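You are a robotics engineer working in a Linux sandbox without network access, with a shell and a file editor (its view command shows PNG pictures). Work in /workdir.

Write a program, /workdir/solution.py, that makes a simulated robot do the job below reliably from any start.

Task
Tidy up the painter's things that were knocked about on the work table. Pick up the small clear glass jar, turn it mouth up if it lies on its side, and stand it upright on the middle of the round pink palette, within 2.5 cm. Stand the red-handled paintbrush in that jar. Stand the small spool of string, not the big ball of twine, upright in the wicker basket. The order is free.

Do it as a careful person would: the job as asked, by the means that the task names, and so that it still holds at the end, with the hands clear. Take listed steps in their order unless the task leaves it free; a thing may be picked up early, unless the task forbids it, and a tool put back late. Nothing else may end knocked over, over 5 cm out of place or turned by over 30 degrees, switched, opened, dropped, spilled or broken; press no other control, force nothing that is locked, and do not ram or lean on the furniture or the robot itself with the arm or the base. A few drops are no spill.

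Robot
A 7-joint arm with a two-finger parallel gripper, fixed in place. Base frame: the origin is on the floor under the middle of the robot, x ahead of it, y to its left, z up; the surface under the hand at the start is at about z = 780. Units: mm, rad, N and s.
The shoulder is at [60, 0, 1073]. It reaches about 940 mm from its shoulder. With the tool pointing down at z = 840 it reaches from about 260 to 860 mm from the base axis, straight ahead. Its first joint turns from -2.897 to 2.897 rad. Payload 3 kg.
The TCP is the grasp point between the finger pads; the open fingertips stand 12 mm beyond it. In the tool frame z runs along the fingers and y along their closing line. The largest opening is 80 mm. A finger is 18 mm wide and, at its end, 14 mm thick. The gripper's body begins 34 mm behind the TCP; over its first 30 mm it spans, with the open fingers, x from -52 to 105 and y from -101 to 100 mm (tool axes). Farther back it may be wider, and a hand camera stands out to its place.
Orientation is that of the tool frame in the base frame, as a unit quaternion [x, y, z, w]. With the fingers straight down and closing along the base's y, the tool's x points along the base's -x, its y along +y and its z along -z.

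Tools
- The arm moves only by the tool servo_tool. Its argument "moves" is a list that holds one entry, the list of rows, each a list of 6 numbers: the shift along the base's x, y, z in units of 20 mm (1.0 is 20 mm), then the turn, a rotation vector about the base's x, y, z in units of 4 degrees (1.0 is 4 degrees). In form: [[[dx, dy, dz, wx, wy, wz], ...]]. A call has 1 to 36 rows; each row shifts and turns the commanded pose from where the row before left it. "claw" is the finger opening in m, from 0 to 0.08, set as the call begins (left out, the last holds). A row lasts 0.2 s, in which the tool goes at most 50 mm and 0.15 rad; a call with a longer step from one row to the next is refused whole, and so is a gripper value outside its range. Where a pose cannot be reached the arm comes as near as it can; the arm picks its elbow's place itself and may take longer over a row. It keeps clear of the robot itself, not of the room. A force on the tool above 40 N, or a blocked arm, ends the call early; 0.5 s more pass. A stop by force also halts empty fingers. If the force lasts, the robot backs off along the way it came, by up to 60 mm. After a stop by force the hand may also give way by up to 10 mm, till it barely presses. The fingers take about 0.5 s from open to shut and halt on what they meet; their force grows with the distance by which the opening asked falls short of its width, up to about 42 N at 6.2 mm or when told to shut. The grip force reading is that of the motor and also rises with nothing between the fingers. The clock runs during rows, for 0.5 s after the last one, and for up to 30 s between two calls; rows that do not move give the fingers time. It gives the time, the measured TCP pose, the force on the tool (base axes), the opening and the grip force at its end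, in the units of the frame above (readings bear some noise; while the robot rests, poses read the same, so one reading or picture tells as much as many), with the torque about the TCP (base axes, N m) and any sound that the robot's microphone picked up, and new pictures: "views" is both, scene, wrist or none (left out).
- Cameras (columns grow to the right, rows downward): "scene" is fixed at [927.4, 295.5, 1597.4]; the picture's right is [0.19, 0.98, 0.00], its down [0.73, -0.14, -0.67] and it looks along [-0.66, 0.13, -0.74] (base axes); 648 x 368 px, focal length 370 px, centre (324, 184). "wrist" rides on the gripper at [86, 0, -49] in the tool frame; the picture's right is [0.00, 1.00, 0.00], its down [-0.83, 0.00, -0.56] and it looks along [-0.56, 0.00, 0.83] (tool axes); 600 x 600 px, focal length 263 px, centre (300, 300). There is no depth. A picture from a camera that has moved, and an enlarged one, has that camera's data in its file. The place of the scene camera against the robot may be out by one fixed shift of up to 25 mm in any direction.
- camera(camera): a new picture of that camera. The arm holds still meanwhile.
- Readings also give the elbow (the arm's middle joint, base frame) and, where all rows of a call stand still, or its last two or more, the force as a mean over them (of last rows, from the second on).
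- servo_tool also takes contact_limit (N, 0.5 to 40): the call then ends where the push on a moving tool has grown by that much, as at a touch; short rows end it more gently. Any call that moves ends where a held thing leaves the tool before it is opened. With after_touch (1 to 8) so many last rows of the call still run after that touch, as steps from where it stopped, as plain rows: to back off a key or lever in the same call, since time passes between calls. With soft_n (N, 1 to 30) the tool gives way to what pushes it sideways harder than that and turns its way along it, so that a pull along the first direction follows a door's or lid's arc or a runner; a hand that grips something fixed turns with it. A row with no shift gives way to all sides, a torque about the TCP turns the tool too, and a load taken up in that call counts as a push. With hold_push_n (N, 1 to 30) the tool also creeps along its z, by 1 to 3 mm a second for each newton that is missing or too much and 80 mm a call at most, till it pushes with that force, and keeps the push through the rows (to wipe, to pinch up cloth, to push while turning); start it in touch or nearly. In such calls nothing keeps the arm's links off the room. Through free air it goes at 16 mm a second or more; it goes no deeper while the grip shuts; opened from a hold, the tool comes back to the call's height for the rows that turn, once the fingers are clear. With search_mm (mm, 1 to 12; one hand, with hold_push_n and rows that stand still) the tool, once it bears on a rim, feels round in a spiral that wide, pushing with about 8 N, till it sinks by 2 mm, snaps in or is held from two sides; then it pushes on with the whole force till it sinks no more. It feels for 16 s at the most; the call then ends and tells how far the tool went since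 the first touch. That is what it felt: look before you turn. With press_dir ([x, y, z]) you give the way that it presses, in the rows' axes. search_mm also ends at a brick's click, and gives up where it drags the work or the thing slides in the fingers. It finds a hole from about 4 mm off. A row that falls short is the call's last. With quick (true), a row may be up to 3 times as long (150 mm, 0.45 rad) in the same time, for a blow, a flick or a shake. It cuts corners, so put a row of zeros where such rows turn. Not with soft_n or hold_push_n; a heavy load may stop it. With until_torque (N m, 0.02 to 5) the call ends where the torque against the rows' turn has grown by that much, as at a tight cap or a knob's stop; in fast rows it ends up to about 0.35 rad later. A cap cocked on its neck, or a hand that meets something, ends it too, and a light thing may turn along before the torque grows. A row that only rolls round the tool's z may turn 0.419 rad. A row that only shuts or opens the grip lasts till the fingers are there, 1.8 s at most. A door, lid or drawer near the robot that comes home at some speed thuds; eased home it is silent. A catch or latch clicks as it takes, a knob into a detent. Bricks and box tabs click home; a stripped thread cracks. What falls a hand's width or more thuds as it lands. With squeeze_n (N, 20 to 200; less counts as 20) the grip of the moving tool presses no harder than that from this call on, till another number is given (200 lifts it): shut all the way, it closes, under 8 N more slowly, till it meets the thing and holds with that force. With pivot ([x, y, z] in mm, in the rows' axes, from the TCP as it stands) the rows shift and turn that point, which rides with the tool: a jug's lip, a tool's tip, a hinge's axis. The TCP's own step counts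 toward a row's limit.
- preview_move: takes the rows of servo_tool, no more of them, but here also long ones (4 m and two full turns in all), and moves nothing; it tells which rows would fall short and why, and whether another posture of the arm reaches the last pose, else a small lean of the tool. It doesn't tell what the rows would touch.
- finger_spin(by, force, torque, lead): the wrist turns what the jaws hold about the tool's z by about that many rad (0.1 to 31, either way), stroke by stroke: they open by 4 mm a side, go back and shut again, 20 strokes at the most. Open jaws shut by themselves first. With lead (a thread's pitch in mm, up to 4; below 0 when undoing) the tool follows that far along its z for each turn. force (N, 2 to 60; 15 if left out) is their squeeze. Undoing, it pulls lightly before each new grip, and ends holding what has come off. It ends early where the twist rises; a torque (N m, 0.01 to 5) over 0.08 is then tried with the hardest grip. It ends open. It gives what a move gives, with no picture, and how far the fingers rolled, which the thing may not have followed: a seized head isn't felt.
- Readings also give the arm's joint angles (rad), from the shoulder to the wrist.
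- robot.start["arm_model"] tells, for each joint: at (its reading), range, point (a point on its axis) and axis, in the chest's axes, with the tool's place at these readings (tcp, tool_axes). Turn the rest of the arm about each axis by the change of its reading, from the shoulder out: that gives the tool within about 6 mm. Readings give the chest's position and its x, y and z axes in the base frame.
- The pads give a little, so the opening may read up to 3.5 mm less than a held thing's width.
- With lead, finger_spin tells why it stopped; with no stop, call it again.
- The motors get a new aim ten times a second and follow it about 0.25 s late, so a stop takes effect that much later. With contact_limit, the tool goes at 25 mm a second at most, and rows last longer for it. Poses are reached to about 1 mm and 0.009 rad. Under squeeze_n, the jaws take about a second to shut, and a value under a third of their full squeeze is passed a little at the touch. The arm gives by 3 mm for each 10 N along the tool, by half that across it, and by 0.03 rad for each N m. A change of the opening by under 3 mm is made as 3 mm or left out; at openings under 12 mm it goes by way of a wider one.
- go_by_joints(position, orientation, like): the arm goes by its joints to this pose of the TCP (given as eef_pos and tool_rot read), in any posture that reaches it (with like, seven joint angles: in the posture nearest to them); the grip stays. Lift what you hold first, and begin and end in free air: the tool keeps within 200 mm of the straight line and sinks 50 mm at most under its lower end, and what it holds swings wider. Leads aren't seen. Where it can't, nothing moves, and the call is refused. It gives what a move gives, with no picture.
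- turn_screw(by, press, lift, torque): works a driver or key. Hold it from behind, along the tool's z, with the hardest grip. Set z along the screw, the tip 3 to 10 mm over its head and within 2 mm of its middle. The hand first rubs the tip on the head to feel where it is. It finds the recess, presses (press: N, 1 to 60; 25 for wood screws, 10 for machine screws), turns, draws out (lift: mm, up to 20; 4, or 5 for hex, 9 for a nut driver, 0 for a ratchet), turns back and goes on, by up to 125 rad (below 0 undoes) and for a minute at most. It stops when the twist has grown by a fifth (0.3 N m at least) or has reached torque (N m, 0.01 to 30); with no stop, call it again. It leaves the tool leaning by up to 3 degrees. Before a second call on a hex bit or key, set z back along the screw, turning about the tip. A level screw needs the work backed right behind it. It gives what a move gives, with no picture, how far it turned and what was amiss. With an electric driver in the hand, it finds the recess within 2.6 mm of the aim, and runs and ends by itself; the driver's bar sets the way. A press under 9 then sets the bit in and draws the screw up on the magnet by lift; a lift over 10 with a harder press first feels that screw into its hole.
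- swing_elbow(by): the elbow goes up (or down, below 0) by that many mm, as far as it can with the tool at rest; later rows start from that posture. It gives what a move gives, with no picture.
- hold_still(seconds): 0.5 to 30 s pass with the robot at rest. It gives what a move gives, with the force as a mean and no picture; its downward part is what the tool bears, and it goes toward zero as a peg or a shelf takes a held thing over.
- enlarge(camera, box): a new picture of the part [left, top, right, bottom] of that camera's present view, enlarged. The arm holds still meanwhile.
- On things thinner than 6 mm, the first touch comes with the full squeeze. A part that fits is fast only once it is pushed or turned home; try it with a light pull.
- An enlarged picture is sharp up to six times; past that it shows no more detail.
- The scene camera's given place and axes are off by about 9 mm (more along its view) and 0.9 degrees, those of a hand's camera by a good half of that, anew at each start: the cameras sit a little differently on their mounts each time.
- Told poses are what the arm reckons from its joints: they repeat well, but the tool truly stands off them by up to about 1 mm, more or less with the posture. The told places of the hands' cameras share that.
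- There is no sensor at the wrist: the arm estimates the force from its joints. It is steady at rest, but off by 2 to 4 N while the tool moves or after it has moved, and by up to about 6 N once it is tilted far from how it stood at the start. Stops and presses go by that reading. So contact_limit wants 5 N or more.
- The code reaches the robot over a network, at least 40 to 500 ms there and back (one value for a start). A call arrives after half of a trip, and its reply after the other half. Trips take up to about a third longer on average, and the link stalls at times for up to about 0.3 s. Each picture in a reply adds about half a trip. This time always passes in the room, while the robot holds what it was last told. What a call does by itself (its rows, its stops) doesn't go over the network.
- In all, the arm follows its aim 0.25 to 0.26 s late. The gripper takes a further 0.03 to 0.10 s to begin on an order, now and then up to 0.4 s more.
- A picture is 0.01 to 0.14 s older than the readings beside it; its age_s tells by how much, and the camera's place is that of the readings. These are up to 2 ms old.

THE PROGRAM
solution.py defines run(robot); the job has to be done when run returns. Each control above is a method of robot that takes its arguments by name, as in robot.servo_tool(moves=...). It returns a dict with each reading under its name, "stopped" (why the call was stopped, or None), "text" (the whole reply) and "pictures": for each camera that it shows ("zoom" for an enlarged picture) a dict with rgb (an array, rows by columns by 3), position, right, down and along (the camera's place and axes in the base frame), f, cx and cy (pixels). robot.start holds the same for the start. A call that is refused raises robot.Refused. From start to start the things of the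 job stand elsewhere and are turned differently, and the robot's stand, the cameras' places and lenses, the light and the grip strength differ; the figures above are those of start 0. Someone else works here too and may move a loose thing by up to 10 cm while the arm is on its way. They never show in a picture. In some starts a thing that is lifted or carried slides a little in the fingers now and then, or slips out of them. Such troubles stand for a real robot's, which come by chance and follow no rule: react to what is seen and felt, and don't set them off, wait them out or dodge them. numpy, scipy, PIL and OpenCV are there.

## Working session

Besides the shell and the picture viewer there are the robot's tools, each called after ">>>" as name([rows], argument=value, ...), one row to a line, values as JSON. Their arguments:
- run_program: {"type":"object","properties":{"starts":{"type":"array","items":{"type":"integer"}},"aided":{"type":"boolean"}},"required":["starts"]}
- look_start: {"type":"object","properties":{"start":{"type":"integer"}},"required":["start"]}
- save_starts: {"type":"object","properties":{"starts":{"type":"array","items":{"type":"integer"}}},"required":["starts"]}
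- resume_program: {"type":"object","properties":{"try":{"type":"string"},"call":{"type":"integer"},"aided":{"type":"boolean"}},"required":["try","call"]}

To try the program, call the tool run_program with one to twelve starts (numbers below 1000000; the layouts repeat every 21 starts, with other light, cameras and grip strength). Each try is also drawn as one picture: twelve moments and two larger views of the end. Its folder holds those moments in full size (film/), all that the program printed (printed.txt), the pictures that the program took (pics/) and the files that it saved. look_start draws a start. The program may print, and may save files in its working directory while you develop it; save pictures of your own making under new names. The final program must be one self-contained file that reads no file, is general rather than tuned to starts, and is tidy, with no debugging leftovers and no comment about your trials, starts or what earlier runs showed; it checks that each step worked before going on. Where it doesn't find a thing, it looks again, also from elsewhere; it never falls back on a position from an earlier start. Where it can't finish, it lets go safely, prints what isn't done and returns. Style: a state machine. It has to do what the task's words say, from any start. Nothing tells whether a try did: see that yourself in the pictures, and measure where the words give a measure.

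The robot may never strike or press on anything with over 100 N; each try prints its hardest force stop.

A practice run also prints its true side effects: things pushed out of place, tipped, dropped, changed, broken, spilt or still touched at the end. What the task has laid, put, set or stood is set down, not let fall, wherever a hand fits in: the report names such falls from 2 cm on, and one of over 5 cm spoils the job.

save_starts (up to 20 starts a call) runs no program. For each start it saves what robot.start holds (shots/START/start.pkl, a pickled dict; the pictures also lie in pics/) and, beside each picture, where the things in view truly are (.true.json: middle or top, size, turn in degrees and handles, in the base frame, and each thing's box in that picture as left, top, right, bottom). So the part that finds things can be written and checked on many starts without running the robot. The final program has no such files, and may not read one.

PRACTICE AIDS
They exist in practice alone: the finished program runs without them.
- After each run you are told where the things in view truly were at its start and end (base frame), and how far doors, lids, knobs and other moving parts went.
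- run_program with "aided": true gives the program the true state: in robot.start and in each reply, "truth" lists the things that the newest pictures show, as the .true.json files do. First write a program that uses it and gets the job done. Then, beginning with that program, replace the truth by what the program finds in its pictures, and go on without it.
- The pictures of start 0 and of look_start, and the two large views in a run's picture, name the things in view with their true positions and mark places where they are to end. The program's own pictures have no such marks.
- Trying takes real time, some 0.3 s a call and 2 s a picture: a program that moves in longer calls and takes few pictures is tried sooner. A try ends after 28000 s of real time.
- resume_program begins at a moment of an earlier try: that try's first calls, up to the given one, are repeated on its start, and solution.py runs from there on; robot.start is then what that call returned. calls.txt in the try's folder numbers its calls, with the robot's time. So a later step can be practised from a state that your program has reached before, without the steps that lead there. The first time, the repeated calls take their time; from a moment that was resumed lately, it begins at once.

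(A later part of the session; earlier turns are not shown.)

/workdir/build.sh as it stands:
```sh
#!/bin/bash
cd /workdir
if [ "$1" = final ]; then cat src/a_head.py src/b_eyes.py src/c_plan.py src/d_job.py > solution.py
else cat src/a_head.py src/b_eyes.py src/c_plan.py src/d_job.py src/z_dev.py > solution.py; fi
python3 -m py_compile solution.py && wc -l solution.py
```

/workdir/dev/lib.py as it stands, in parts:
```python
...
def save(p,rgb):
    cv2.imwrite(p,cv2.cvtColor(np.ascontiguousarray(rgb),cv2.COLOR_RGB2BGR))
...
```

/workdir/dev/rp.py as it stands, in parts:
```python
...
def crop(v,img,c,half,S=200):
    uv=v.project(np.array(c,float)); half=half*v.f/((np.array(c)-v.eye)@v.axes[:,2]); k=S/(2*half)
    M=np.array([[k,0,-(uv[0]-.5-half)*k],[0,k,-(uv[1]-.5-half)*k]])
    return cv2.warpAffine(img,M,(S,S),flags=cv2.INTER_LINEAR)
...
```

>>> run_program(starts=[88,89,90,91,92,94], aided=true)

```text
start 88: the program ran to its end; ended at 341 s after 180 calls; force stops 0; side effects: none; picture: runs/035_start88/film.png
truly, at the start (base frame, mm): brush jar middle [481.0, -14.0, 811.0], turned 4.0 degrees; round palette middle [517.0, 239.0, 786.0], turned -16.0 degrees; string spool middle [338.0, 304.0, 818.0], turned -31.0 degrees; wicker basket top [869.0, 56.0, 786.0], turned -20.0 degrees; wash brush middle [423.0, 66.0, 786.0], turned 26.0 degrees; wash brush jar top [481.0, -52.0, 810.0], turned 4.0 degrees; twine ball middle [490.0, -136.0, 829.0], turned 90.0 degrees; wicker basket middle [869.0, 56.0, 830.0], turned -20.0 degrees
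truly, at the end (base frame, mm): brush jar middle [519.0, 239.0, 834.0], turned 84.0 degrees; round palette middle [517.0, 239.0, 786.0], turned -16.0 degrees; string spool middle [871.0, 58.0, 824.0], turned 13.0 degrees; wicker basket top [869.0, 56.0, 786.0], turned -20.0 degrees; wash brush middle [520.0, 240.0, 896.0], turned 22.0 degrees; wash brush jar top [519.0, 239.0, 796.0], turned 84.0 degrees; twine offcut middle [410.0, 504.0, 782.0]
truly, parts that move: stickered laptop lid turns from 0 (shut) to 135 (open) degrees: 107 at the start, 107 to 107 on the way, 107 at the end
carry was interrupted: stopped in row 5: the held thing left the tool; the commanded pose is now the measured one
carry was interrupted: stopped in row 4: the held thing left the tool; the commanded pose is now the measured one
Done.

start 89: the program ran to its end; ended at 287 s after 150 calls; force stops 0; side effects: none; picture: runs/035_start89/film.png
truly, at the start (base frame, mm): brush jar middle [378.0, -399.0, 811.0], turned 130.0 degrees; round palette middle [523.0, -224.0, 786.0], turned -2.0 degrees; string spool middle [595.0, 133.0, 818.0], turned 154.0 degrees; wicker basket top [668.0, -565.0, 786.0], turned -121.0 degrees; wash brush middle [445.0, -300.0, 786.0], turned -46.0 degrees; wash brush jar top [350.0, -425.0, 810.0], turned 130.0 degrees
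truly, at the end (base frame, mm): brush jar middle [525.0, -221.0, 834.0], turned 95.0 degrees; round palette middle [523.0, -224.0, 786.0], turned -2.0 degrees; string spool middle [670.0, -567.0, 824.0], turned 152.0 degrees; wash brush middle [526.0, -220.0, 896.0], turned -1.0 degrees; wash brush jar top [525.0, -221.0, 796.0], turned 95.0 degrees; twine offcut middle [681.0, 31.0, 782.0]
truly, parts that move: stickered laptop lid turns from 0 (shut) to 135 (open) degrees: 107 at the start, 107 to 107 on the way, 107 at the end
carry was interrupted: stopped in row 9: the held thing left the tool; the commanded pose is now the measured one
Done.

start 90: the program ran to its end; ended at 292 s after 124 calls; force stops 0; side effects: none; picture: runs/035_start90/film.png
truly, at the start (base frame, mm): brush jar middle [499.0, -64.0, 811.0], turned 175.0 degrees; round palette middle [523.0, 79.0, 786.0], turned 3.0 degrees; string spool middle [462.0, 307.0, 818.0], turned 175.0 degrees; wicker basket top [965.0, 14.0, 786.0], turned -2.0 degrees; wash brush middle [369.0, -14.0, 786.0], turned -110.0 degrees; wash brush jar top [498.0, -103.0, 810.0], turned 175.0 degrees; twine ball middle [490.0, -186.0, 829.0], turned 90.0 degrees
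truly, at the end (base frame, mm): brush jar middle [524.0, 79.0, 834.0], turned 132.0 degrees; round palette middle [523.0, 79.0, 786.0], turned 3.0 degrees; string spool middle [930.0, 13.0, 824.0], turned 169.0 degrees; wicker basket top [965.0, 14.0, 786.0], turned -2.0 degrees; wash brush middle [524.0, 80.0, 896.0], turned 36.0 degrees; wash brush jar top [524.0, 79.0, 796.0], turned 132.0 degrees; twine ball middle [490.0, -186.0, 829.0], turned 90.0 degrees
truly, parts that move: stickered laptop lid turns from 0 (shut) to 135 (open) degrees: 107 at the start, 107 to 107 on the way, 107 at the end
Done.

start 91: the program ran to its end; ended at 244 s after 118 calls; force stops 0; side effects: none; picture: runs/035_start91/film.png
truly, at the start (base frame, mm): brush jar middle [499.0, -14.0, 811.0], turned 175.0 degrees; round palette middle [602.0, 83.0, 786.0], turned -134.0 degrees; string spool middle [365.0, 336.0, 818.0], turned 11.0 degrees; wicker basket top [895.0, 5.0, 786.0], turned 96.0 degrees; wash brush middle [348.0, 209.0, 786.0], turned -148.0 degrees; wash brush jar top [498.0, -53.0, 810.0], turned 175.0 degrees
truly, at the end (base frame, mm): brush jar middle [603.0, 84.0, 834.0], turned 99.0 degrees; round palette middle [602.0, 83.0, 786.0], turned -134.0 degrees; string spool middle [896.0, 6.0, 824.0], turned 38.0 degrees; wicker basket top [895.0, 5.0, 786.0], turned 96.0 degrees; wash brush middle [603.0, 85.0, 896.0], turned 71.0 degrees; wash brush jar top [603.0, 84.0, 796.0], turned 99.0 degrees; twine ball middle [490.0, -136.0, 829.0], turned 90.0 degrees
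truly, parts that move: stickered laptop lid turns from 0 (shut) to 135 (open) degrees: 107 at the start, 107 to 107 on the way, 107 at the end
Done.

start 92: the program ran to its end; ended at 268 s after 121 calls; force stops 0; side effects: none; picture: runs/035_start92/film.png
truly, at the start (base frame, mm): brush jar middle [434.0, 414.0, 811.0], turned -140.0 degrees; round palette middle [356.0, 509.0, 786.0], turned 142.0 degrees; string spool middle [209.0, 386.0, 818.0], turned -177.0 degrees; wicker basket top [654.0, 607.0, 786.0], turned 115.0 degrees; wash brush middle [83.0, 510.0, 786.0], turned 121.0 degrees; wash brush jar top [461.0, 386.0, 810.0], turned -140.0 degrees; twine ball middle [514.0, 321.0, 829.0], turned 135.0 degrees
truly, at the end (base frame, mm): brush jar middle [357.0, 508.0, 834.0], turned 166.0 degrees; round palette middle [356.0, 509.0, 786.0], turned 143.0 degrees; string spool middle [655.0, 608.0, 824.0], turned -96.0 degrees; wicker basket top [654.0, 607.0, 786.0], turned 115.0 degrees; wash brush middle [357.0, 507.0, 896.0], turned -20.0 degrees; wash brush jar top [357.0, 508.0, 796.0], turned 166.0 degrees
truly, parts that move: stickered laptop lid turns from 0 (shut) to 135 (open) degrees: 107 at the start, 107 to 107 on the way, 107 at the end
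Done.

start 94: the program ran to its end; ended at 236 s after 120 calls; force stops 0; side effects: none; picture: runs/035_start94/film.png
truly, at the start (base frame, mm): brush jar middle [344.0, 292.0, 811.0], turned 64.0 degrees; round palette middle [354.0, 519.0, 786.0], turned 0.0 degrees; string spool middle [125.0, 614.0, 818.0], turned -23.0 degrees; wicker basket top [538.0, 696.0, 786.0], turned -45.0 degrees; wash brush middle [35.0, 537.0, 786.0], turned 134.0 degrees; wash brush jar top [379.0, 277.0, 810.0], turned 64.0 degrees; twine ball middle [474.0, 290.0, 829.0], turned 135.0 degrees
truly, at the end (base frame, mm): brush jar middle [354.0, 519.0, 834.0], turned -14.0 degrees; round palette middle [354.0, 519.0, 786.0], turned 0.0 degrees; string spool middle [538.0, 697.0, 824.0], turned -37.0 degrees; wicker basket top [538.0, 697.0, 786.0], turned -45.0 degrees; wash brush middle [354.0, 519.0, 896.0], turned 97.0 degrees; wash brush jar top [354.0, 519.0, 796.0], turned -14.0 degrees
truly, parts that move: stickered laptop lid turns from 0 (shut) to 135 (open) degrees: 107 at the start, 107 to 107 on the way, 107 at the end
Done.
```

```bash
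cd /workdir; dev/sum.sh 035 | grep -v -E "search basket|JOINTS" | cut -c1-150
```

```text
===== 035_start88
PREP#24 plan cost 5.7 spool home=True g=[338. 304. 836.][287. -10.] s=[872. 56. 842.][348. -10.]
CARR#34 #35 z=881.6 w=0.0 F=[-1.1, 0.1, -0.9] stopped in row 5: the held thing left the tool; the commanded pose is now the measured one
CARR#34 !! carry stopped in row 5: the held thing left the tool; the commanded pose is now the measured one
PREP#54 plan cost 5.5 spool home=True g=[347. 305. 836.][301. -10.] s=[871. 55. 842.][333. -10.]
CARR#64 #65 z=879.0 w=0.0 F=[0.1, -0.4, -0.5] stopped in row 4: the held thing left the tool; the commanded pose is now the measured one
CARR#64 !! carry stopped in row 4: the held thing left the tool; the commanded pose is now the measured one
PREP#84 plan cost 5.5 spool home=True g=[353. 309. 836.][316. -10.] s=[871. 56. 842.][348. -10.]
PREP#118 plan cost 3.1 jar home=True g=[481. 16. 815.][270. -36.] s=[518. 235. 864.][282. 53.]
PREP#151 plan cost 0.7 brush home=True g=[450. 79. 796.][206. -22.] s=[518. 229. 926.][267. 68.]
===== 035_start89
PREP#24 plan cost 6.5 spool home=True g=[597. 134. 841.][284. -17.] s=[670. -569. 847.][301. -17.]
CARR#34 #35 z=892.5 w=0.0 F=[1.0, 0.4, 0.5] stopped in row 9: the held thing left the tool; the commanded pose is now the measured one
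CARR#34 !! carry stopped in row 9: the held thing left the tool; the commanded pose is now the measured one
SURV#38 refit spool 0.00 seen 2.1 [602. 144. 818.] [0. 0. 1.] err [-9.04 112.09 0.] tilt0
PREP#54 plan cost 6.4 spool home=True g=[612. 32. 841.][303. -17.] s=[668. -568. 847.][301. -17.]
PREP#89 plan cost 3.1 jar home=True g=[399. -379. 814.][224. -44.] s=[524. -227. 862.][259. 45.]
PREP#123 plan cost 5.6 brush home=True g=[469. -324. 796.][134. -30.] s=[518. -227. 927.][214. 60.] | tops 190 190 159 262 264
===== 035_start90
PREP#24 plan cost 15.5 spool home=True g=[462. 307. 851.][352. -23.] s=[932. 15. 857.][345. -23.]
PREP#60 plan cost 3.2 jar home=True g=[499. -34. 815.][269. -36.] s=[525. 77. 864.][294. 53.]
PREP#94 plan cost 7.5 brush home=True g=[358. -44. 796.][70. -30.] s=[525. 70. 927.][279. 60.]
===== 035_start91
PREP#24 plan cost 6.6 spool home=True g=[366. 336. 841.][332. -17.] s=[896. 5. 847.][359. -17.]
PREP#58 plan cost 2.8 jar home=True g=[500. 14. 814.][269. -44.] s=[602. 80. 862.][263. 45.]
PREP#91 plan cost 6.7 brush home=True g=[325. 195. 794.][392. 0.] s=[603. 78. 922.][278. 90.] | tops 190 122 297 296
===== 035_start92
PREP#24 plan cost 7.8 spool home=True g=[210. 385. 836.][308. -23.] s=[656. 607. 842.][390. -23.]
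PREP#58 plan cost 3.8 jar home=True g=[413. 434. 815.][314. -36.] s=[360. 506. 864.][329. 53.]
PREP#92 plan cost 0.2 brush home=True g=[68. 535. 796.][301. -22.] s=[361. 499. 926.][299. 68.]
===== 035_start94
PREP#24 plan cost 6.7 spool home=True g=[125. 614. 841.][428. -17.] s=[538. 696. 847.][414. -17.]
PREP#58 plan cost 3.4 jar home=True g=[319. 302. 814.][337. -51.] s=[356. 517. 861.][315. 38.]
PREP#91 plan cost 0.1 brush home=True g=[15. 557. 795.][314. -15.] s=[360. 513. 924.][315. 75.]
```

>>> run_program(starts=[95,96,97,98,99,100], aided=true)

```text
start 95: the program ran to its end; ended at 292 s after 145 calls; force stops 0; side effects: none; picture: runs/036_start95/film.png
truly, at the start (base frame, mm): brush jar middle [527.0, 313.0, 823.0], turned 135.0 degrees; round palette middle [397.0, 476.0, 786.0], turned 15.0 degrees; string spool middle [74.0, 465.0, 818.0], turned 20.0 degrees; wicker basket top [679.0, 584.0, 786.0], turned 167.0 degrees; wash brush middle [246.0, 455.0, 786.0], turned -175.0 degrees; wash brush jar top [527.0, 313.0, 784.0], turned 135.0 degrees
truly, at the end (base frame, mm): brush jar middle [394.0, 478.0, 834.0], turned 141.0 degrees; round palette middle [397.0, 476.0, 786.0], turned 15.0 degrees; string spool middle [681.0, 584.0, 824.0], turned 28.0 degrees; wicker basket top [679.0, 584.0, 786.0], turned 167.0 degrees; wash brush middle [395.0, 479.0, 896.0], turned 55.0 degrees; wash brush jar top [394.0, 478.0, 796.0], turned 141.0 degrees; twine offcut middle [75.0, 646.0, 782.0]
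truly, parts that move: stickered laptop lid turns from 0 (shut) to 135 (open) degrees: 107 at the start, 107 to 107 on the way, 107 at the end
grasp was interrupted: the thing is not before the fingers
Done.

start 96: the program ran to its end; ended at 347 s after 180 calls; force stops 0; side effects: none; picture: runs/036_start96/film.png
truly, at the start (base frame, mm): brush jar middle [499.0, 186.0, 811.0], turned 175.0 degrees; round palette middle [474.0, 406.0, 786.0], turned -65.0 degrees; string spool middle [433.0, 647.0, 818.0], turned -76.0 degrees; wicker basket top [919.0, 166.0, 786.0], turned 160.0 degrees; wash brush middle [332.0, 442.0, 786.0], turned -107.0 degrees; wash brush jar top [498.0, 147.0, 810.0], turned 175.0 degrees
truly, at the end (base frame, mm): brush jar middle [474.0, 409.0, 834.0], turned 100.0 degrees; round palette middle [474.0, 406.0, 786.0], turned -65.0 degrees; string spool middle [921.0, 168.0, 824.0], turned -65.0 degrees; wicker basket top [919.0, 166.0, 786.0], turned 160.0 degrees; wash brush middle [475.0, 410.0, 896.0], turned 69.0 degrees; wash brush jar top [474.0, 409.0, 796.0], turned 100.0 degrees; twine ball middle [490.0, 64.0, 829.0], turned 90.0 degrees
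truly, parts that move: stickered laptop lid turns from 0 (shut) to 135 (open) degrees: 107 at the start, 107 to 107 on the way, 107 at the end
Done.

start 97: the program ran to its end; ended at 293 s after 148 calls; force stops 0; side effects: none; picture: runs/036_start97/film.png
truly, at the start (base frame, mm): brush jar middle [468.0, 374.0, 811.0], turned -143.0 degrees; round palette middle [356.0, 516.0, 786.0], turned -127.0 degrees; string spool middle [114.0, 508.0, 818.0], turned -124.0 degrees; wicker basket top [648.0, 552.0, 786.0], turned -43.0 degrees; wash brush middle [370.0, 353.0, 786.0], turned -125.0 degrees; wash brush jar top [495.0, 347.0, 810.0], turned -143.0 degrees; card set middle [228.0, 769.0, 828.0], turned 162.0 degrees; card set middle [219.0, 764.0, 822.0], turned 165.0 degrees; card set middle [214.0, 762.0, 819.0], turned 153.0 degrees; card set middle [221.0, 768.0, 825.0], turned 157.0 degrees; card set middle [209.0, 764.0, 816.0], turned 161.0 degrees; twine offcut middle [40.0, 681.0, 782.0]; paperback book middle [232.0, 747.0, 797.0], turned 155.0 degrees; class timetable middle [255.0, 795.0, 808.0], its own corners [[362.0, 828.0, 791.0], [205.0, 894.0, 789.0], [148.0, 760.0, 814.0], [305.0, 694.0, 814.0]], 100% lying open
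truly, at the end (base frame, mm): brush jar middle [354.0, 517.0, 834.0], turned 149.0 degrees; round palette middle [356.0, 516.0, 786.0], turned -127.0 degrees; string spool middle [648.0, 555.0, 824.0], turned -120.0 degrees; wicker basket top [648.0, 552.0, 786.0], turned -43.0 degrees; wash brush middle [353.0, 518.0, 896.0], turned 140.0 degrees; wash brush jar top [354.0, 517.0, 796.0], turned 149.0 degrees; twine ball middle [549.0, 285.0, 829.0], turned 135.0 degrees
truly, parts that move: stickered laptop lid turns from 0 (shut) to 135 (open) degrees: 107 at the start, 107 to 107 on the way, 107 at the end
carry was interrupted: stopped in row 4: the held thing left the tool; the commanded pose is now the measured one
Done.

start 98: the program ran to its end; ended at 297 s after 146 calls; force stops 0; side effects: none; picture: runs/036_start98/film.png
truly, at the start (base frame, mm): brush jar middle [505.0, 343.0, 811.0], turned -140.0 degrees; round palette middle [440.0, 532.0, 786.0], turned 144.0 degrees; string spool middle [56.0, 480.0, 818.0], turned -129.0 degrees; wicker basket top [738.0, 482.0, 786.0], turned 141.0 degrees; wash brush middle [342.0, 216.0, 786.0], turned -40.0 degrees; wash brush jar top [531.0, 315.0, 810.0], turned -140.0 degrees; twine offcut middle [75.0, 646.0, 782.0]; card set middle [249.0, 727.0, 819.0], turned 153.0 degrees; card set middle [254.0, 729.0, 822.0], turned 165.0 degrees; card set middle [256.0, 732.0, 825.0], turned 157.0 degrees; card set middle [244.0, 729.0, 816.0], turned 161.0 degrees; card set middle [264.0, 734.0, 828.0], turned 162.0 degrees
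truly, at the end (base frame, mm): brush jar middle [440.0, 533.0, 834.0], turned 162.0 degrees; round palette middle [440.0, 532.0, 786.0], turned 144.0 degrees; string spool middle [741.0, 484.0, 824.0], turned -125.0 degrees; wash brush middle [443.0, 533.0, 896.0], turned -35.0 degrees; wash brush jar top [440.0, 533.0, 796.0], turned 162.0 degrees; twine offcut middle [75.0, 646.0, 782.0]
truly, parts that move: stickered laptop lid turns from 0 (shut) to 135 (open) degrees: 107 at the start, 107 to 107 on the way, 107 at the end
grasp was interrupted: the thing is not before the fingers
Done.

start 99: the program ran to its end; ended at 248 s after 122 calls; force stops 0; side effects: none; picture: runs/036_start99/film.png
truly, at the start (base frame, mm): brush jar middle [485.0, 213.0, 819.0], turned 56.0 degrees; round palette middle [465.0, 272.0, 786.0], turned -174.0 degrees; string spool middle [294.0, 403.0, 818.0], turned -159.0 degrees; wicker basket top [925.0, 237.0, 786.0], turned 40.0 degrees; wash brush middle [301.0, 181.0, 786.0], turned 61.0 degrees; wash brush jar top [485.0, 176.0, 810.0], turned 56.0 degrees; stickered laptop lid middle [805.0, -170.0, 876.0], turned to 107.0 degrees (shut 0.0, open 135.0); twine ball middle [490.0, 67.0, 829.0], turned 91.0 degrees
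truly, at the end (base frame, mm): brush jar middle [466.0, 271.0, 834.0], turned -143.0 degrees; round palette middle [465.0, 272.0, 786.0], turned -174.0 degrees; string spool middle [892.0, 228.0, 824.0], turned -144.0 degrees; wicker basket top [925.0, 237.0, 786.0], turned 40.0 degrees; wash brush middle [467.0, 269.0, 896.0], turned 73.0 degrees; wash brush jar top [466.0, 271.0, 796.0], turned -143.0 degrees
truly, parts that move: stickered laptop lid turns from 0 (shut) to 135 (open) degrees: 107 at the start, 107 to 107 on the way, 107 at the end
Done.

start 100: the program ran to its end; ended at 344 s after 178 calls; force stops 0; side effects: none; picture: runs/036_start100/film.png
truly, at the start (base frame, mm): brush jar middle [469.0, 307.0, 811.0], turned -140.0 degrees; round palette middle [150.0, 479.0, 786.0], turned 114.0 degrees; string spool middle [6.0, 667.0, 818.0], turned 132.0 degrees; wicker basket top [750.0, 585.0, 786.0], turned -135.0 degrees; wash brush middle [221.0, 374.0, 786.0], turned 62.0 degrees; wash brush jar top [496.0, 280.0, 810.0], turned -140.0 degrees; twine ball middle [549.0, 215.0, 829.0], turned 135.0 degrees
truly, at the end (base frame, mm): brush jar middle [150.0, 479.0, 834.0], turned -144.0 degrees; round palette middle [150.0, 479.0, 786.0], turned 114.0 degrees; string spool middle [724.0, 563.0, 824.0], turned 137.0 degrees; wicker basket top [750.0, 585.0, 786.0], turned -135.0 degrees; wash brush middle [148.0, 481.0, 896.0], turned 124.0 degrees; wash brush jar top [150.0, 479.0, 796.0], turned -144.0 degrees
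truly, parts that move: stickered laptop lid turns from 0 (shut) to 135 (open) degrees: 107 at the start, 107 to 107 on the way, 107 at the end
grasp was interrupted: the thing is not before the fingers
carry was interrupted: stopped in row 4: the held thing left the tool; the commanded pose is now the measured one
Done.
```

```bash
cd /workdir; dev/sum.sh 036 | grep -v -E "search basket|JOINTS|PREP.*home=True" | cut -c1-150
```

```text
===== 036_start95
GRAS#27 hold NONE err [-45. -79.97 0.] tilt0
GRAS#27 !! grasp the thing is not before the fingers
SURV#33 refit spool 0.17 seen 2.0 [57. 469. 818.] [0. 0. 1.] err [-62.95 -74.73 0.] tilt0
===== 036_start96
GRAS#61 hold sc 0.87 d=19 [31. 1. 62.] 40.7 w=60.7 at [497. 214. 834.] err [-0.35 1.57 3.25] tilt86 mine84
GRAS#91 hold sc 0.91 d=19 [42. -0. 60.] 52.0 w=58.8 at [495. 219. 835.] err [0.09 1.71 2.89] tilt89 mine88
===== 036_start97
CARR#68 #69 z=863.6 w=0.0 F=[2.8, -2.5, 10.1] stopped in row 4: the held thing left the tool; the commanded pose is now the measured one
CARR#68 !! carry stopped in row 4: the held thing left the tool; the commanded pose is now the measured one
SURV#72 refit jar 0.24 seen 3.5 [472. 367. 811.] [-0.65 0.76 0.02] err [24.19 -26.99 -5.16] tilt80
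===== 036_start98
GRAS#95 hold NONE err [-25.09 -79.01 1.65] tilt0
GRAS#95 !! grasp the thing is not before the fingers
SURV#101 refit brush 0.00 seen 2.9 [343. 216. 788.] [0.76 -0.65 0.01] err [-25.15 -79.08 1.65] tilt0
===== 036_start99
===== 036_start100
GRAS#97 hold NONE err [-87.64 42.61 1.11] tilt0
GRAS#97 !! grasp the thing is not before the fingers
SURV#103 refit brush 0.00 seen 3.3 [221. 374. 787.] [0.47 0.88 0.01] err [-87.7 42.64 1.11] tilt0
CARR#129 #131 z=841.6 w=0.0 F=[0.3, 0.2, 0.5] stopped in row 4: the held thing left the tool; the commanded pose is now the measured one
CARR#129 !! carry stopped in row 4: the held thing left the tool; the commanded pose is now the measured one
SURV#134 refit brush 0.00 seen 2.4 [309. 331. 787.] [0.63 0.78 -0.] err [-31.01 25.39 0.87] tilt180
```

>>> run_program(starts=[101,102,103,104,105,106], aided=true)

```text
start 101: the program ran to its end; ended at 409 s after 206 calls; force stops 0; side effects: none; picture: runs/037_start101/film.png
truly, at the start (base frame, mm): brush jar middle [434.0, 343.0, 811.0], turned -140.0 degrees; round palette middle [375.0, 473.0, 786.0], turned 21.0 degrees; string spool middle [325.0, 585.0, 818.0], turned -127.0 degrees; wicker basket top [614.0, 600.0, 786.0], turned -146.0 degrees; wash brush middle [65.0, 380.0, 786.0], turned -44.0 degrees; wash brush jar top [461.0, 315.0, 810.0], turned -140.0 degrees; card set middle [193.0, 734.0, 828.0], turned 162.0 degrees; card set middle [186.0, 732.0, 825.0], turned 157.0 degrees; card set middle [183.0, 729.0, 822.0], turned 165.0 degrees; card set middle [178.0, 727.0, 819.0], turned 153.0 degrees; card set middle [174.0, 729.0, 816.0], turned 161.0 degrees; paperback book middle [197.0, 712.0, 797.0], turned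 155.0 degrees; class timetable middle [220.0, 760.0, 808.0], its own corners [[326.0, 793.0, 791.0], [169.0, 859.0, 789.0], [113.0, 725.0, 814.0], [269.0, 659.0, 814.0]], 100% lying open; twine offcut middle [5.0, 646.0, 782.0]
truly, at the end (base frame, mm): brush jar middle [375.0, 473.0, 834.0], turned -148.0 degrees; round palette middle [376.0, 473.0, 786.0], turned 22.0 degrees; string spool middle [614.0, 600.0, 824.0], turned -113.0 degrees; wicker basket top [614.0, 600.0, 786.0], turned -146.0 degrees; wash brush middle [375.0, 474.0, 896.0], turned -7.0 degrees; wash brush jar top [375.0, 473.0, 796.0], turned -148.0 degrees; twine offcut middle [5.0, 646.0, 782.0]
truly, parts that move: stickered laptop lid turns from 0 (shut) to 135 (open) degrees: 107 at the start, 107 to 107 on the way, 107 at the end
grasp was interrupted: the thing is not before the fingers
carry was interrupted: stopped in row 7: the held thing left the tool; the commanded pose is now the measured one
carry was interrupted: stopped in row 4: the held thing left the tool; the commanded pose is now the measured one
Done.

start 102: the program ran to its end; ended at 276 s after 120 calls; force stops 0; side effects: none; picture: runs/037_start102/film.png
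truly, at the start (base frame, mm): brush jar middle [499.0, 86.0, 811.0], turned 175.0 degrees; round palette middle [512.0, 208.0, 786.0], turned 130.0 degrees; string spool middle [402.0, 661.0, 818.0], turned -87.0 degrees; wash brush middle [281.0, 479.0, 786.0], turned -93.0 degrees; wash brush jar top [498.0, 47.0, 810.0], turned 175.0 degrees; twine offcut middle [410.0, 604.0, 782.0]
truly, at the end (base frame, mm): brush jar middle [512.0, 208.0, 834.0], turned 147.0 degrees; round palette middle [512.0, 208.0, 786.0], turned 130.0 degrees; string spool middle [875.0, 108.0, 824.0], turned -98.0 degrees; wash brush middle [514.0, 208.0, 896.0], turned 40.0 degrees; wash brush jar top [512.0, 208.0, 796.0], turned 147.0 degrees
truly, parts that move: stickered laptop lid turns from 0 (shut) to 135 (open) degrees: 107 at the start, 107 to 107 on the way, 107 at the end
Done.

start 103: the program ran to its end; ended at 313 s after 149 calls; force stops 0; side effects: none; picture: runs/037_start103/film.png
truly, at the start (base frame, mm): brush jar middle [374.0, 405.0, 818.0], turned -169.0 degrees; round palette middle [319.0, 448.0, 786.0], turned -75.0 degrees; string spool middle [235.0, 626.0, 818.0], turned 35.0 degrees; wicker basket top [587.0, 675.0, 786.0], turned 56.0 degrees; wash brush middle [193.0, 426.0, 786.0], turned -51.0 degrees; wash brush jar top [400.0, 377.0, 810.0], turned -169.0 degrees; twine ball middle [475.0, 288.0, 829.0], turned 136.0 degrees
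truly, at the end (base frame, mm): brush jar middle [319.0, 447.0, 834.0], turned -117.0 degrees; round palette middle [318.0, 448.0, 786.0], turned -75.0 degrees; string spool middle [585.0, 676.0, 824.0], turned 23.0 degrees; wicker basket top [587.0, 675.0, 786.0], turned 56.0 degrees; wash brush middle [323.0, 447.0, 896.0], turned -70.0 degrees; wash brush jar top [319.0, 447.0, 796.0], turned -117.0 degrees
truly, parts that move: stickered laptop lid turns from 0 (shut) to 135 (open) degrees: 107 at the start, 107 to 107 on the way, 107 at the end
Done.

start 104: the program ran to its end; ended at 252 s after 120 calls; force stops 0; side effects: none; picture: runs/037_start104/film.png
truly, at the start (base frame, mm): brush jar middle [469.0, 378.0, 811.0], turned -140.0 degrees; round palette middle [309.0, 400.0, 786.0], turned 26.0 degrees; string spool middle [231.0, 489.0, 818.0], turned -15.0 degrees; wicker basket top [629.0, 645.0, 786.0], turned -99.0 degrees; wash brush middle [371.0, 209.0, 786.0], turned -26.0 degrees; wash brush jar top [496.0, 350.0, 810.0], turned -140.0 degrees; card set middle [228.0, 769.0, 828.0], turned 162.0 degrees; card set middle [219.0, 764.0, 822.0], turned 165.0 degrees; card set middle [221.0, 768.0, 825.0], turned 157.0 degrees; card set middle [214.0, 762.0, 819.0], turned 153.0 degrees; card set middle [209.0, 764.0, 816.0], turned 161.0 degrees; paperback book middle [232.0, 747.0, 797.0], turned 155.0 degrees; twine offcut middle [40.0, 681.0, 782.0]; class timetable middle [255.0, 795.0, 808.0], its own corners [[362.0, 828.0, 791.0], [205.0, 894.0, 789.0], [148.0, 760.0, 814.0], [305.0, 694.0, 814.0]], 100% lying open
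truly, at the end (base frame, mm): brush jar middle [308.0, 402.0, 834.0], turned 166.0 degrees; round palette middle [309.0, 400.0, 786.0], turned 26.0 degrees; string spool middle [631.0, 646.0, 824.0], turned 7.0 degrees; wicker basket top [629.0, 645.0, 786.0], turned -99.0 degrees; wash brush middle [308.0, 403.0, 896.0], turned -7.0 degrees; wash brush jar top [308.0, 402.0, 796.0], turned 166.0 degrees; twine ball middle [549.0, 285.0, 829.0], turned 135.0 degrees
truly, parts that move: stickered laptop lid turns from 0 (shut) to 135 (open) degrees: 107 at the start, 107 to 107 on the way, 107 at the end
Done.

start 105: the program ran to its end; ended at 247 s after 121 calls; force stops 0; side effects: none; picture: runs/037_start105/film.png
truly, at the start (base frame, mm): brush jar middle [398.0, 378.0, 811.0], turned -140.0 degrees; round palette middle [308.0, 499.0, 786.0], turned 6.0 degrees; string spool middle [227.0, 614.0, 818.0], turned 28.0 degrees; wicker basket top [594.0, 641.0, 786.0], turned -31.0 degrees; wash brush middle [137.0, 431.0, 786.0], turned -48.0 degrees; wash brush jar top [425.0, 350.0, 810.0], turned -140.0 degrees; twine ball middle [478.0, 285.0, 829.0], turned 135.0 degrees
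truly, at the end (base frame, mm): brush jar middle [307.0, 500.0, 834.0], turned -158.0 degrees; round palette middle [308.0, 499.0, 786.0], turned 7.0 degrees; string spool middle [595.0, 642.0, 824.0], turned 4.0 degrees; wicker basket top [594.0, 641.0, 786.0], turned -31.0 degrees; wash brush middle [327.0, 482.0, 887.0], turned -45.0 degrees; wash brush jar top [307.0, 500.0, 796.0], turned -158.0 degrees; twine ball middle [478.0, 285.0, 829.0], turned 135.0 degrees
truly, parts that move: stickered laptop lid turns from 0 (shut) to 135 (open) degrees: 107 at the start, 107 to 107 on the way, 107 at the end
Done.

start 106: the program ran to its end; ended at 276 s after 121 calls; force stops 0; side effects: none; picture: runs/037_start106/film.png
truly, at the start (base frame, mm): brush jar middle [434.0, 343.0, 811.0], turned -140.0 degrees; round palette middle [260.0, 446.0, 786.0], turned -103.0 degrees; string spool middle [361.0, 560.0, 818.0], turned -178.0 degrees; wicker basket top [657.0, 633.0, 786.0], turned 75.0 degrees; wash brush middle [291.0, 197.0, 786.0], turned -44.0 degrees; wash brush jar top [461.0, 315.0, 810.0], turned -140.0 degrees; twine ball middle [514.0, 250.0, 829.0], turned 135.0 degrees
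truly, at the end (base frame, mm): brush jar middle [260.0, 447.0, 834.0], turned -172.0 degrees; round palette middle [260.0, 446.0, 786.0], turned -103.0 degrees; string spool middle [657.0, 633.0, 824.0], turned -148.0 degrees; wicker basket top [657.0, 633.0, 786.0], turned 75.0 degrees; wash brush middle [262.0, 447.0, 896.0], turned 146.0 degrees; wash brush jar top [260.0, 447.0, 796.0], turned -172.0 degrees; twine offcut middle [5.0, 646.0, 782.0]
truly, parts that move: stickered laptop lid turns from 0 (shut) to 135 (open) degrees: 107 at the start, 107 to 107 on the way, 107 at the end
Done.
```

```bash
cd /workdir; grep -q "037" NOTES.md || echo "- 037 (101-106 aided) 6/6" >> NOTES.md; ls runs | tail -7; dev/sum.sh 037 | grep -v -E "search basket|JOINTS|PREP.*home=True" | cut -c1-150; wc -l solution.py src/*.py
```

```text
036_start99
037_start101
037_start102
037_start103
037_start104
037_start105
037_start106
===== 037_start101
GRAS#27 hold NONE err [13.02 -50.83 0.] tilt0
GRAS#27 !! grasp the thing is not before the fingers
SURV#33 refit spool 0.03 seen 3.7 [327. 583. 818.] [0. 0. 1.] err [15.11 -53.05 0.] tilt0
CARR#59 #60 z=941.5 w=0.0 F=[-0.8, 1.8, 0.4] stopped in row 7: the held thing left the tool; the commanded pose is now the measured one
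CARR#59 !! carry stopped in row 7: the held thing left the tool; the commanded pose is now the measured one
SURV#63 refit spool 0.02 seen 3.2 [300. 628. 818.] [0. 0. 1.] err [-82.08 -11.26 0.] tilt0
CARR#123 #124 z=858.9 w=0.0 F=[0.6, 1.8, 2.1] stopped in row 4: the held thing left the tool; the commanded pose is now the measured one
CARR#123 !! carry stopped in row 4: the held thing left the tool; the commanded pose is now the measured one
===== 037_start102
===== 037_start103
GRAS#27 hold sc 0.90 d=15 [-30. -1. 69.] -23.0 w=44.1 at [234. 626. 861.] err [-1.12 -0.83 -1.8] tilt0 mine0
===== 037_start104
===== 037_start105
CARR#102 no plan
SURV#113 refit brush 0.06 seen 4.0 [308. 497. 897.] [-0.11 -0. 0.99] err [-18.84 15.43 10.26] tilt118 | tops 198 123 301 301
===== 037_start106
CARR#69 refit palette 1.00 seen 0.7 [252. 448. 786.] [0. 0. 1.] err [-8.04 1.67 0.] tilt0
  1874 solution.py
   191 src/a_head.py
   525 src/b_eyes.py
   447 src/c_plan.py
   627 src/d_job.py
    84 src/z_dev.py
  3748 total
```

```bash
cd /workdir && cp -r src /tmp/src_ctx7_b && ./build.sh final && awk 'length>100' solution.py; grep -n -E "open\(|pickle|truth|print\(|import " solution.py; python3 -m pyflakes solution.py 2>/dev/null; md5sum solution.py
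```

```text
1790 solution.py
10:import contextlib
11:import copy
12:import itertools
13:from collections import Counter, namedtuple
14:from enum import Enum, auto
15:from functools import cached_property
17:import cv2
18:import numpy as np
19:from scipy import ndimage
20:from scipy.optimize import least_squares
21:from scipy.spatial.transform import Rotation
1327:                print(f"{state.name.lower()} was interrupted: {trouble}")
1785:        print("Not done: " + "; ".join(left) if left else "Done.")
77dd2c452d524eb566a943237c31e044  solution.py
```

>>> run_program(starts=[107,108,109,110,111,112])

```text
start 107: the program ran to its end; ended at 311 s after 145 calls; force stops 0; side effects: none; picture: runs/038_start107/film.png
truly, at the start (base frame, mm): brush jar middle [469.0, 378.0, 811.0], turned -140.0 degrees; round palette middle [378.0, 320.0, 786.0], turned -65.0 degrees; string spool middle [168.0, 355.0, 818.0], turned -47.0 degrees; wicker basket top [629.0, 631.0, 786.0], turned -35.0 degrees; wash brush middle [127.0, 482.0, 786.0], turned 56.0 degrees; wash brush jar top [496.0, 350.0, 810.0], turned -140.0 degrees; twine offcut middle [40.0, 681.0, 782.0]
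truly, at the end (base frame, mm): brush jar middle [377.0, 322.0, 834.0], turned 153.0 degrees; round palette middle [379.0, 321.0, 786.0], turned -65.0 degrees; string spool middle [628.0, 630.0, 824.0], turned 91.0 degrees; wicker basket top [629.0, 631.0, 786.0], turned -35.0 degrees; wash brush middle [391.0, 299.0, 887.0], turned -60.0 degrees; wash brush jar top [377.0, 322.0, 796.0], turned 153.0 degrees; twine ball middle [549.0, 285.0, 829.0], turned 135.0 degrees
truly, parts that move: stickered laptop lid turns from 0 (shut) to 135 (open) degrees: 107 at the start, 107 to 107 on the way, 107 at the end
grasp was interrupted: the thing is not before the fingers
Done.

start 108: the program ran to its end; ended at 256 s after 118 calls; force stops 0; side effects: none; picture: runs/038_start108/film.png
truly, at the start (base frame, mm): brush jar middle [549.0, -64.0, 811.0], turned 175.0 degrees; round palette middle [491.0, 259.0, 786.0], turned 179.0 degrees; string spool middle [329.0, 474.0, 818.0], turned -59.0 degrees; wicker basket top [911.0, -13.0, 786.0], turned 101.0 degrees; wash brush middle [380.0, -7.0, 786.0], turned 175.0 degrees; wash brush jar top [548.0, -103.0, 810.0], turned 175.0 degrees; card set middle [645.0, 386.0, 822.0], turned 120.0 degrees; card set middle [640.0, 388.0, 819.0], turned 108.0 degrees; twine offcut middle [460.0, 454.0, 782.0]; card set middle [649.0, 387.0, 825.0], turned 112.0 degrees; card set middle [655.0, 382.0, 828.0], turned 117.0 degrees; card set middle [638.0, 393.0, 816.0], turned 116.0 degrees; paperback book middle [643.0, 364.0, 797.0], turned 110.0 degrees; class timetable middle [693.0, 382.0, 808.0], its own corners [[791.0, 330.0, 791.0], [727.0, 487.0, 789.0], [592.0, 433.0, 814.0], [656.0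, 275.0, 814.0]], 100% lying open
truly, at the end (base frame, mm): brush jar middle [491.0, 259.0, 834.0], turned 108.0 degrees; round palette middle [491.0, 259.0, 786.0], turned 179.0 degrees; string spool middle [913.0, -13.0, 824.0], turned -62.0 degrees; wash brush middle [492.0, 256.0, 896.0], turned 50.0 degrees; wash brush jar top [491.0, 259.0, 796.0], turned 108.0 degrees
truly, parts that move: stickered laptop lid turns from 0 (shut) to 135 (open) degrees: 107 at the start, 107 to 107 on the way, 107 at the end
Done.

start 109: the program ran to its end; ended at 379 s after 171 calls; force stops 0; side effects: none; picture: runs/038_start109/film.png
truly, at the start (base frame, mm): brush jar middle [481.0, -14.0, 811.0], turned 4.0 degrees; round palette middle [517.0, 239.0, 786.0], turned -17.0 degrees; string spool middle [338.0, 304.0, 818.0], turned -31.0 degrees; wicker basket top [869.0, 56.0, 786.0], turned -20.0 degrees; wash brush middle [423.0, 66.0, 786.0], turned 26.0 degrees; wash brush jar top [481.0, -52.0, 810.0], turned 4.0 degrees; card set middle [605.0, 432.0, 828.0], turned 117.0 degrees; card set middle [595.0, 436.0, 822.0], turned 120.0 degrees; card set middle [599.0, 437.0, 825.0], turned 112.0 degrees; card set middle [590.0, 438.0, 819.0], turned 108.0 degrees; card set middle [588.0, 443.0, 816.0], turned 116.0 degrees; paperback book middle [593.0, 414.0, 797.0], turned 110.0 degrees
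truly, at the end (base frame, mm): brush jar middle [517.0, 240.0, 834.0], turned 87.0 degrees; round palette middle [517.0, 239.0, 786.0], turned -16.0 degrees; string spool middle [869.0, 57.0, 824.0], turned -40.0 degrees; wicker basket top [869.0, 56.0, 786.0], turned -20.0 degrees; wash brush middle [516.0, 241.0, 896.0], turned -57.0 degrees; wash brush jar top [517.0, 240.0, 796.0], turned 87.0 degrees; twine ball middle [490.0, -136.0, 829.0], turned 90.0 degrees
truly, parts that move: stickered laptop lid turns from 0 (shut) to 135 (open) degrees: 107 at the start, 107 to 107 on the way, 107 at the end
carry was interrupted: stopped in row 5: the held thing left the tool; the commanded pose is now the measured one
Done.

start 110: the program ran to its end; ended at 242 s after 121 calls; force stops 0; side effects: none; picture: runs/038_start110/film.png
truly, at the start (base frame, mm): brush jar middle [378.0, -398.0, 811.0], turned 130.0 degrees; round palette middle [523.0, -223.0, 786.0], turned -2.0 degrees; string spool middle [595.0, 133.0, 818.0], turned 155.0 degrees; wicker basket top [668.0, -565.0, 786.0], turned -121.0 degrees; wash brush middle [445.0, -300.0, 786.0], turned -46.0 degrees; wash brush jar top [350.0, -425.0, 810.0], turned 130.0 degrees; twine offcut middle [681.0, 31.0, 782.0]
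truly, at the end (base frame, mm): brush jar middle [521.0, -224.0, 834.0], turned 81.0 degrees; round palette middle [523.0, -224.0, 786.0], turned -2.0 degrees; string spool middle [670.0, -564.0, 824.0], turned 157.0 degrees; wicker basket top [668.0, -565.0, 786.0], turned -121.0 degrees; wash brush middle [520.0, -224.0, 896.0], turned -57.0 degrees; wash brush jar top [521.0, -224.0, 796.0], turned 81.0 degrees; twine offcut middle [681.0, 31.0, 782.0]
truly, parts that move: stickered laptop lid turns from 0 (shut) to 135 (open) degrees: 107 at the start, 107 to 107 on the way, 107 at the end
Done.

start 111: the program ran to its end; ended at 279 s after 121 calls; force stops 0; side effects: none; picture: runs/038_start111/film.png
truly, at the start (base frame, mm): brush jar middle [499.0, -64.0, 811.0], turned 175.0 degrees; round palette middle [523.0, 79.0, 786.0], turned 3.0 degrees; string spool middle [462.0, 307.0, 818.0], turned 175.0 degrees; wicker basket top [965.0, 14.0, 786.0], turned -2.0 degrees; wash brush middle [369.0, -14.0, 786.0], turned -110.0 degrees; wash brush jar top [498.0, -103.0, 810.0], turned 175.0 degrees; twine offcut middle [410.0, 454.0, 782.0]; card set middle [590.0, 388.0, 819.0], turned 108.0 degrees; card set middle [595.0, 386.0, 822.0], turned 120.0 degrees; card set middle [599.0, 387.0, 825.0], turned 112.0 degrees; card set middle [605.0, 382.0, 828.0], turned 117.0 degrees; card set middle [588.0, 393.0, 816.0], turned 116.0 degrees
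truly, at the end (base frame, mm): brush jar middle [524.0, 80.0, 834.0], turned 132.0 degrees; round palette middle [523.0, 79.0, 786.0], turned 3.0 degrees; string spool middle [930.0, 14.0, 824.0], turned -177.0 degrees; wicker basket top [965.0, 14.0, 786.0], turned -2.0 degrees; wash brush middle [525.0, 79.0, 896.0], turned 10.0 degrees; wash brush jar top [524.0, 80.0, 796.0], turned 132.0 degrees; twine ball middle [490.0, -186.0, 829.0], turned 90.0 degrees
truly, parts that move: stickered laptop lid turns from 0 (shut) to 135 (open) degrees: 107 at the start, 107 to 107 on the way, 107 at the end
Done.

start 112: the program ran to its end; ended at 280 s after 119 calls; force stops 0; side effects: none; picture: runs/038_start112/film.png
truly, at the start (base frame, mm): brush jar middle [499.0, -14.0, 811.0], turned 175.0 degrees; round palette middle [602.0, 83.0, 786.0], turned -134.0 degrees; string spool middle [365.0, 336.0, 818.0], turned 11.0 degrees; wicker basket top [895.0, 5.0, 786.0], turned 96.0 degrees; wash brush middle [348.0, 209.0, 786.0], turned -148.0 degrees; wash brush jar top [498.0, -53.0, 810.0], turned 175.0 degrees; twine ball middle [490.0, -136.0, 829.0], turned 90.0 degrees
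truly, at the end (base frame, mm): brush jar middle [603.0, 84.0, 834.0], turned 102.0 degrees; round palette middle [602.0, 83.0, 786.0], turned -134.0 degrees; string spool middle [897.0, 7.0, 824.0], turned 8.0 degrees; wicker basket top [895.0, 5.0, 786.0], turned 96.0 degrees; wash brush middle [603.0, 85.0, 896.0], turned 18.0 degrees; wash brush jar top [603.0, 84.0, 796.0], turned 102.0 degrees; twine ball middle [490.0, -136.0, 829.0], turned 90.0 degrees
truly, parts that move: stickered laptop lid turns from 0 (shut) to 135 (open) degrees: 107 at the start, 107 to 107 on the way, 107 at the end
Done.
```

>>> run_program(starts=[113,115,116,117,118,119])

```text
start 113: the program ran to its end; ended at 319 s after 121 calls; force stops 0; side effects: none; picture: runs/039_start113/film.png
truly, at the start (base frame, mm): brush jar middle [434.0, 414.0, 811.0], turned -140.0 degrees; round palette middle [356.0, 509.0, 786.0], turned 142.0 degrees; string spool middle [209.0, 386.0, 818.0], turned -177.0 degrees; wicker basket top [654.0, 607.0, 786.0], turned 115.0 degrees; wash brush middle [83.0, 510.0, 786.0], turned 121.0 degrees; wash brush jar top [461.0, 386.0, 810.0], turned -140.0 degrees
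truly, at the end (base frame, mm): brush jar middle [355.0, 509.0, 834.0], turned -163.0 degrees; round palette middle [356.0, 509.0, 786.0], turned 143.0 degrees; string spool middle [653.0, 610.0, 824.0], turned -96.0 degrees; wicker basket top [654.0, 607.0, 786.0], turned 115.0 degrees; wash brush middle [355.0, 509.0, 896.0], turned 42.0 degrees; wash brush jar top [355.0, 509.0, 796.0], turned -163.0 degrees
truly, parts that move: stickered laptop lid turns from 0 (shut) to 135 (open) degrees: 107 at the start, 107 to 107 on the way, 107 at the end
Done.

start 115: the program ran to its end; ended at 307 s after 145 calls; force stops 0; side effects: none; picture: runs/039_start115/film.png
truly, at the start (base frame, mm): brush jar middle [344.0, 292.0, 811.0], turned 64.0 degrees; round palette middle [354.0, 519.0, 786.0], turned 0.0 degrees; string spool middle [125.0, 614.0, 818.0], turned -23.0 degrees; wicker basket top [538.0, 697.0, 786.0], turned -45.0 degrees; wash brush middle [35.0, 537.0, 786.0], turned 134.0 degrees; wash brush jar top [379.0, 277.0, 810.0], turned 64.0 degrees; twine offcut middle [-31.0, 681.0, 782.0]
truly, at the end (base frame, mm): brush jar middle [355.0, 518.0, 834.0], turned 31.0 degrees; round palette middle [354.0, 519.0, 786.0], turned 0.0 degrees; string spool middle [539.0, 697.0, 824.0], turned -37.0 degrees; wicker basket top [538.0, 697.0, 786.0], turned -45.0 degrees; wash brush middle [334.0, 535.0, 887.0], turned 136.0 degrees; wash brush jar top [355.0, 518.0, 796.0], turned 31.0 degrees
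truly, parts that move: stickered laptop lid turns from 0 (shut) to 135 (open) degrees: 107 at the start, 107 to 107 on the way, 107 at the end
grasp was interrupted: the thing is not before the fingers
Done.

start 116: the program ran to its end; ended at 242 s after 119 calls; force stops 0; side effects: none; picture: runs/039_start116/film.png
truly, at the start (base frame, mm): brush jar middle [527.0, 313.0, 823.0], turned 135.0 degrees; round palette middle [397.0, 476.0, 786.0], turned 15.0 degrees; string spool middle [74.0, 465.0, 818.0], turned 20.0 degrees; wicker basket top [679.0, 584.0, 786.0], turned 167.0 degrees; wash brush middle [246.0, 455.0, 786.0], turned -175.0 degrees; wash brush jar top [527.0, 313.0, 784.0], turned 135.0 degrees; twine ball middle [583.0, 250.0, 829.0], turned 138.0 degrees
truly, at the end (base frame, mm): brush jar middle [394.0, 477.0, 834.0], turned 141.0 degrees; round palette middle [397.0, 476.0, 786.0], turned 15.0 degrees; string spool middle [679.0, 585.0, 824.0], turned 35.0 degrees; wicker basket top [679.0, 584.0, 786.0], turned 167.0 degrees; wash brush middle [395.0, 477.0, 896.0], turned 20.0 degrees; wash brush jar top [394.0, 477.0, 796.0], turned 141.0 degrees; twine offcut middle [75.0, 646.0, 782.0]
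truly, parts that move: stickered laptop lid turns from 0 (shut) to 135 (open) degrees: 107 at the start, 107 to 107 on the way, 107 at the end
Done.

start 117: the program ran to its end; ended at 302 s after 121 calls; force stops 0; side effects: none; picture: runs/039_start117/film.png
truly, at the start (base frame, mm): brush jar middle [499.0, 186.0, 811.0], turned 175.0 degrees; round palette middle [474.0, 406.0, 786.0], turned -65.0 degrees; string spool middle [433.0, 647.0, 818.0], turned -76.0 degrees; wicker basket top [919.0, 166.0, 786.0], turned 160.0 degrees; wash brush middle [332.0, 442.0, 786.0], turned -107.0 degrees; wash brush jar top [498.0, 147.0, 810.0], turned 175.0 degrees; twine ball middle [490.0, 64.0, 829.0], turned 90.0 degrees; stickered laptop lid middle [805.0, -170.0, 876.0], turned to 107.0 degrees (shut 0.0, open 135.0)
truly, at the end (base frame, mm): brush jar middle [473.0, 407.0, 834.0], turned 120.0 degrees; round palette middle [474.0, 406.0, 786.0], turned -65.0 degrees; string spool middle [919.0, 170.0, 824.0], turned -65.0 degrees; wicker basket top [919.0, 166.0, 786.0], turned 160.0 degrees; wash brush middle [470.0, 407.0, 896.0], turned -21.0 degrees; wash brush jar top [473.0, 407.0, 796.0], turned 120.0 degrees
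truly, parts that move: stickered laptop lid turns from 0 (shut) to 135 (open) degrees: 107 at the start, 107 to 107 on the way, 107 at the end
Done.

start 118: the program ran to its end; ended at 315 s after 143 calls; force stops 0; side effects: none; picture: runs/039_start118/film.png
truly, at the start (base frame, mm): brush jar middle [468.0, 374.0, 811.0], turned -143.0 degrees; round palette middle [356.0, 516.0, 786.0], turned -127.0 degrees; string spool middle [114.0, 508.0, 818.0], turned -124.0 degrees; wash brush middle [370.0, 353.0, 786.0], turned -125.0 degrees; wash brush jar top [495.0, 347.0, 810.0], turned -143.0 degrees; twine ball middle [549.0, 285.0, 829.0], turned 135.0 degrees
truly, at the end (base frame, mm): brush jar middle [357.0, 518.0, 834.0], turned 161.0 degrees; round palette middle [357.0, 516.0, 786.0], turned -127.0 degrees; string spool middle [649.0, 550.0, 824.0], turned -142.0 degrees; wicker basket top [648.0, 552.0, 786.0], turned -43.0 degrees; wash brush middle [357.0, 519.0, 896.0], turned 127.0 degrees; wash brush jar top [357.0, 518.0, 796.0], turned 161.0 degrees; twine ball middle [549.0, 285.0, 829.0], turned 135.0 degrees
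truly, parts that move: stickered laptop lid turns from 0 (shut) to 135 (open) degrees: 107 at the start, 107 to 107 on the way, 107 at the end
Done.

start 119: the program ran to its end; ended at 365 s after 147 calls; force stops 0; side effects: none; picture: runs/039_start119/film.png
truly, at the start (base frame, mm): brush jar middle [505.0, 343.0, 811.0], turned -140.0 degrees; round palette middle [440.0, 532.0, 786.0], turned 144.0 degrees; string spool middle [56.0, 480.0, 818.0], turned -129.0 degrees; wicker basket top [738.0, 482.0, 786.0], turned 141.0 degrees; wash brush middle [342.0, 216.0, 786.0], turned -40.0 degrees; wash brush jar top [531.0, 315.0, 810.0], turned -140.0 degrees; twine offcut middle [75.0, 646.0, 782.0]
truly, at the end (base frame, mm): brush jar middle [439.0, 533.0, 834.0], turned 132.0 degrees; round palette middle [440.0, 532.0, 786.0], turned 144.0 degrees; string spool middle [739.0, 484.0, 824.0], turned -125.0 degrees; wicker basket top [738.0, 482.0, 786.0], turned 141.0 degrees; wash brush middle [441.0, 531.0, 896.0], turned 41.0 degrees; wash brush jar top [439.0, 533.0, 796.0], turned 132.0 degrees; twine offcut middle [75.0, 646.0, 782.0]
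truly, parts that move: stickered laptop lid turns from 0 (shut) to 135 (open) degrees: 107 at the start, 107 to 107 on the way, 107 at the end
grasp was interrupted: the thing is not before the fingers
Done.
```

```bash
cd /workdir; python3 - <<'E'
from PIL import Image, ImageDraw
import glob
ds=sorted(glob.glob('runs/038_*'))
W=Image.new('RGB',(1280,3*400))
for k,d in enumerate(ds):
    im=Image.open(d+'/film.png').crop((0,600,640,1000)); ImageDraw.Draw(im).text((4,2),d,fill='white'); W.paste(im,(640*(k%2),400*(k//2)))
W.save('/tmp/ends038.png')
E
ls runs/038_start107 runs/038_start107/film
```

```text
runs/038_start107:
calls.txt
film
film.png
pics
printed.txt
solution.py

runs/038_start107/film:
00_0s.png
01_20s.png
02_50s.png
03_68s.png
04_93s.png
05_118s.png
06_146s.png
07_176s.png
08_209s.png
09_233s.png
10_278s.png
11_311s.png
```

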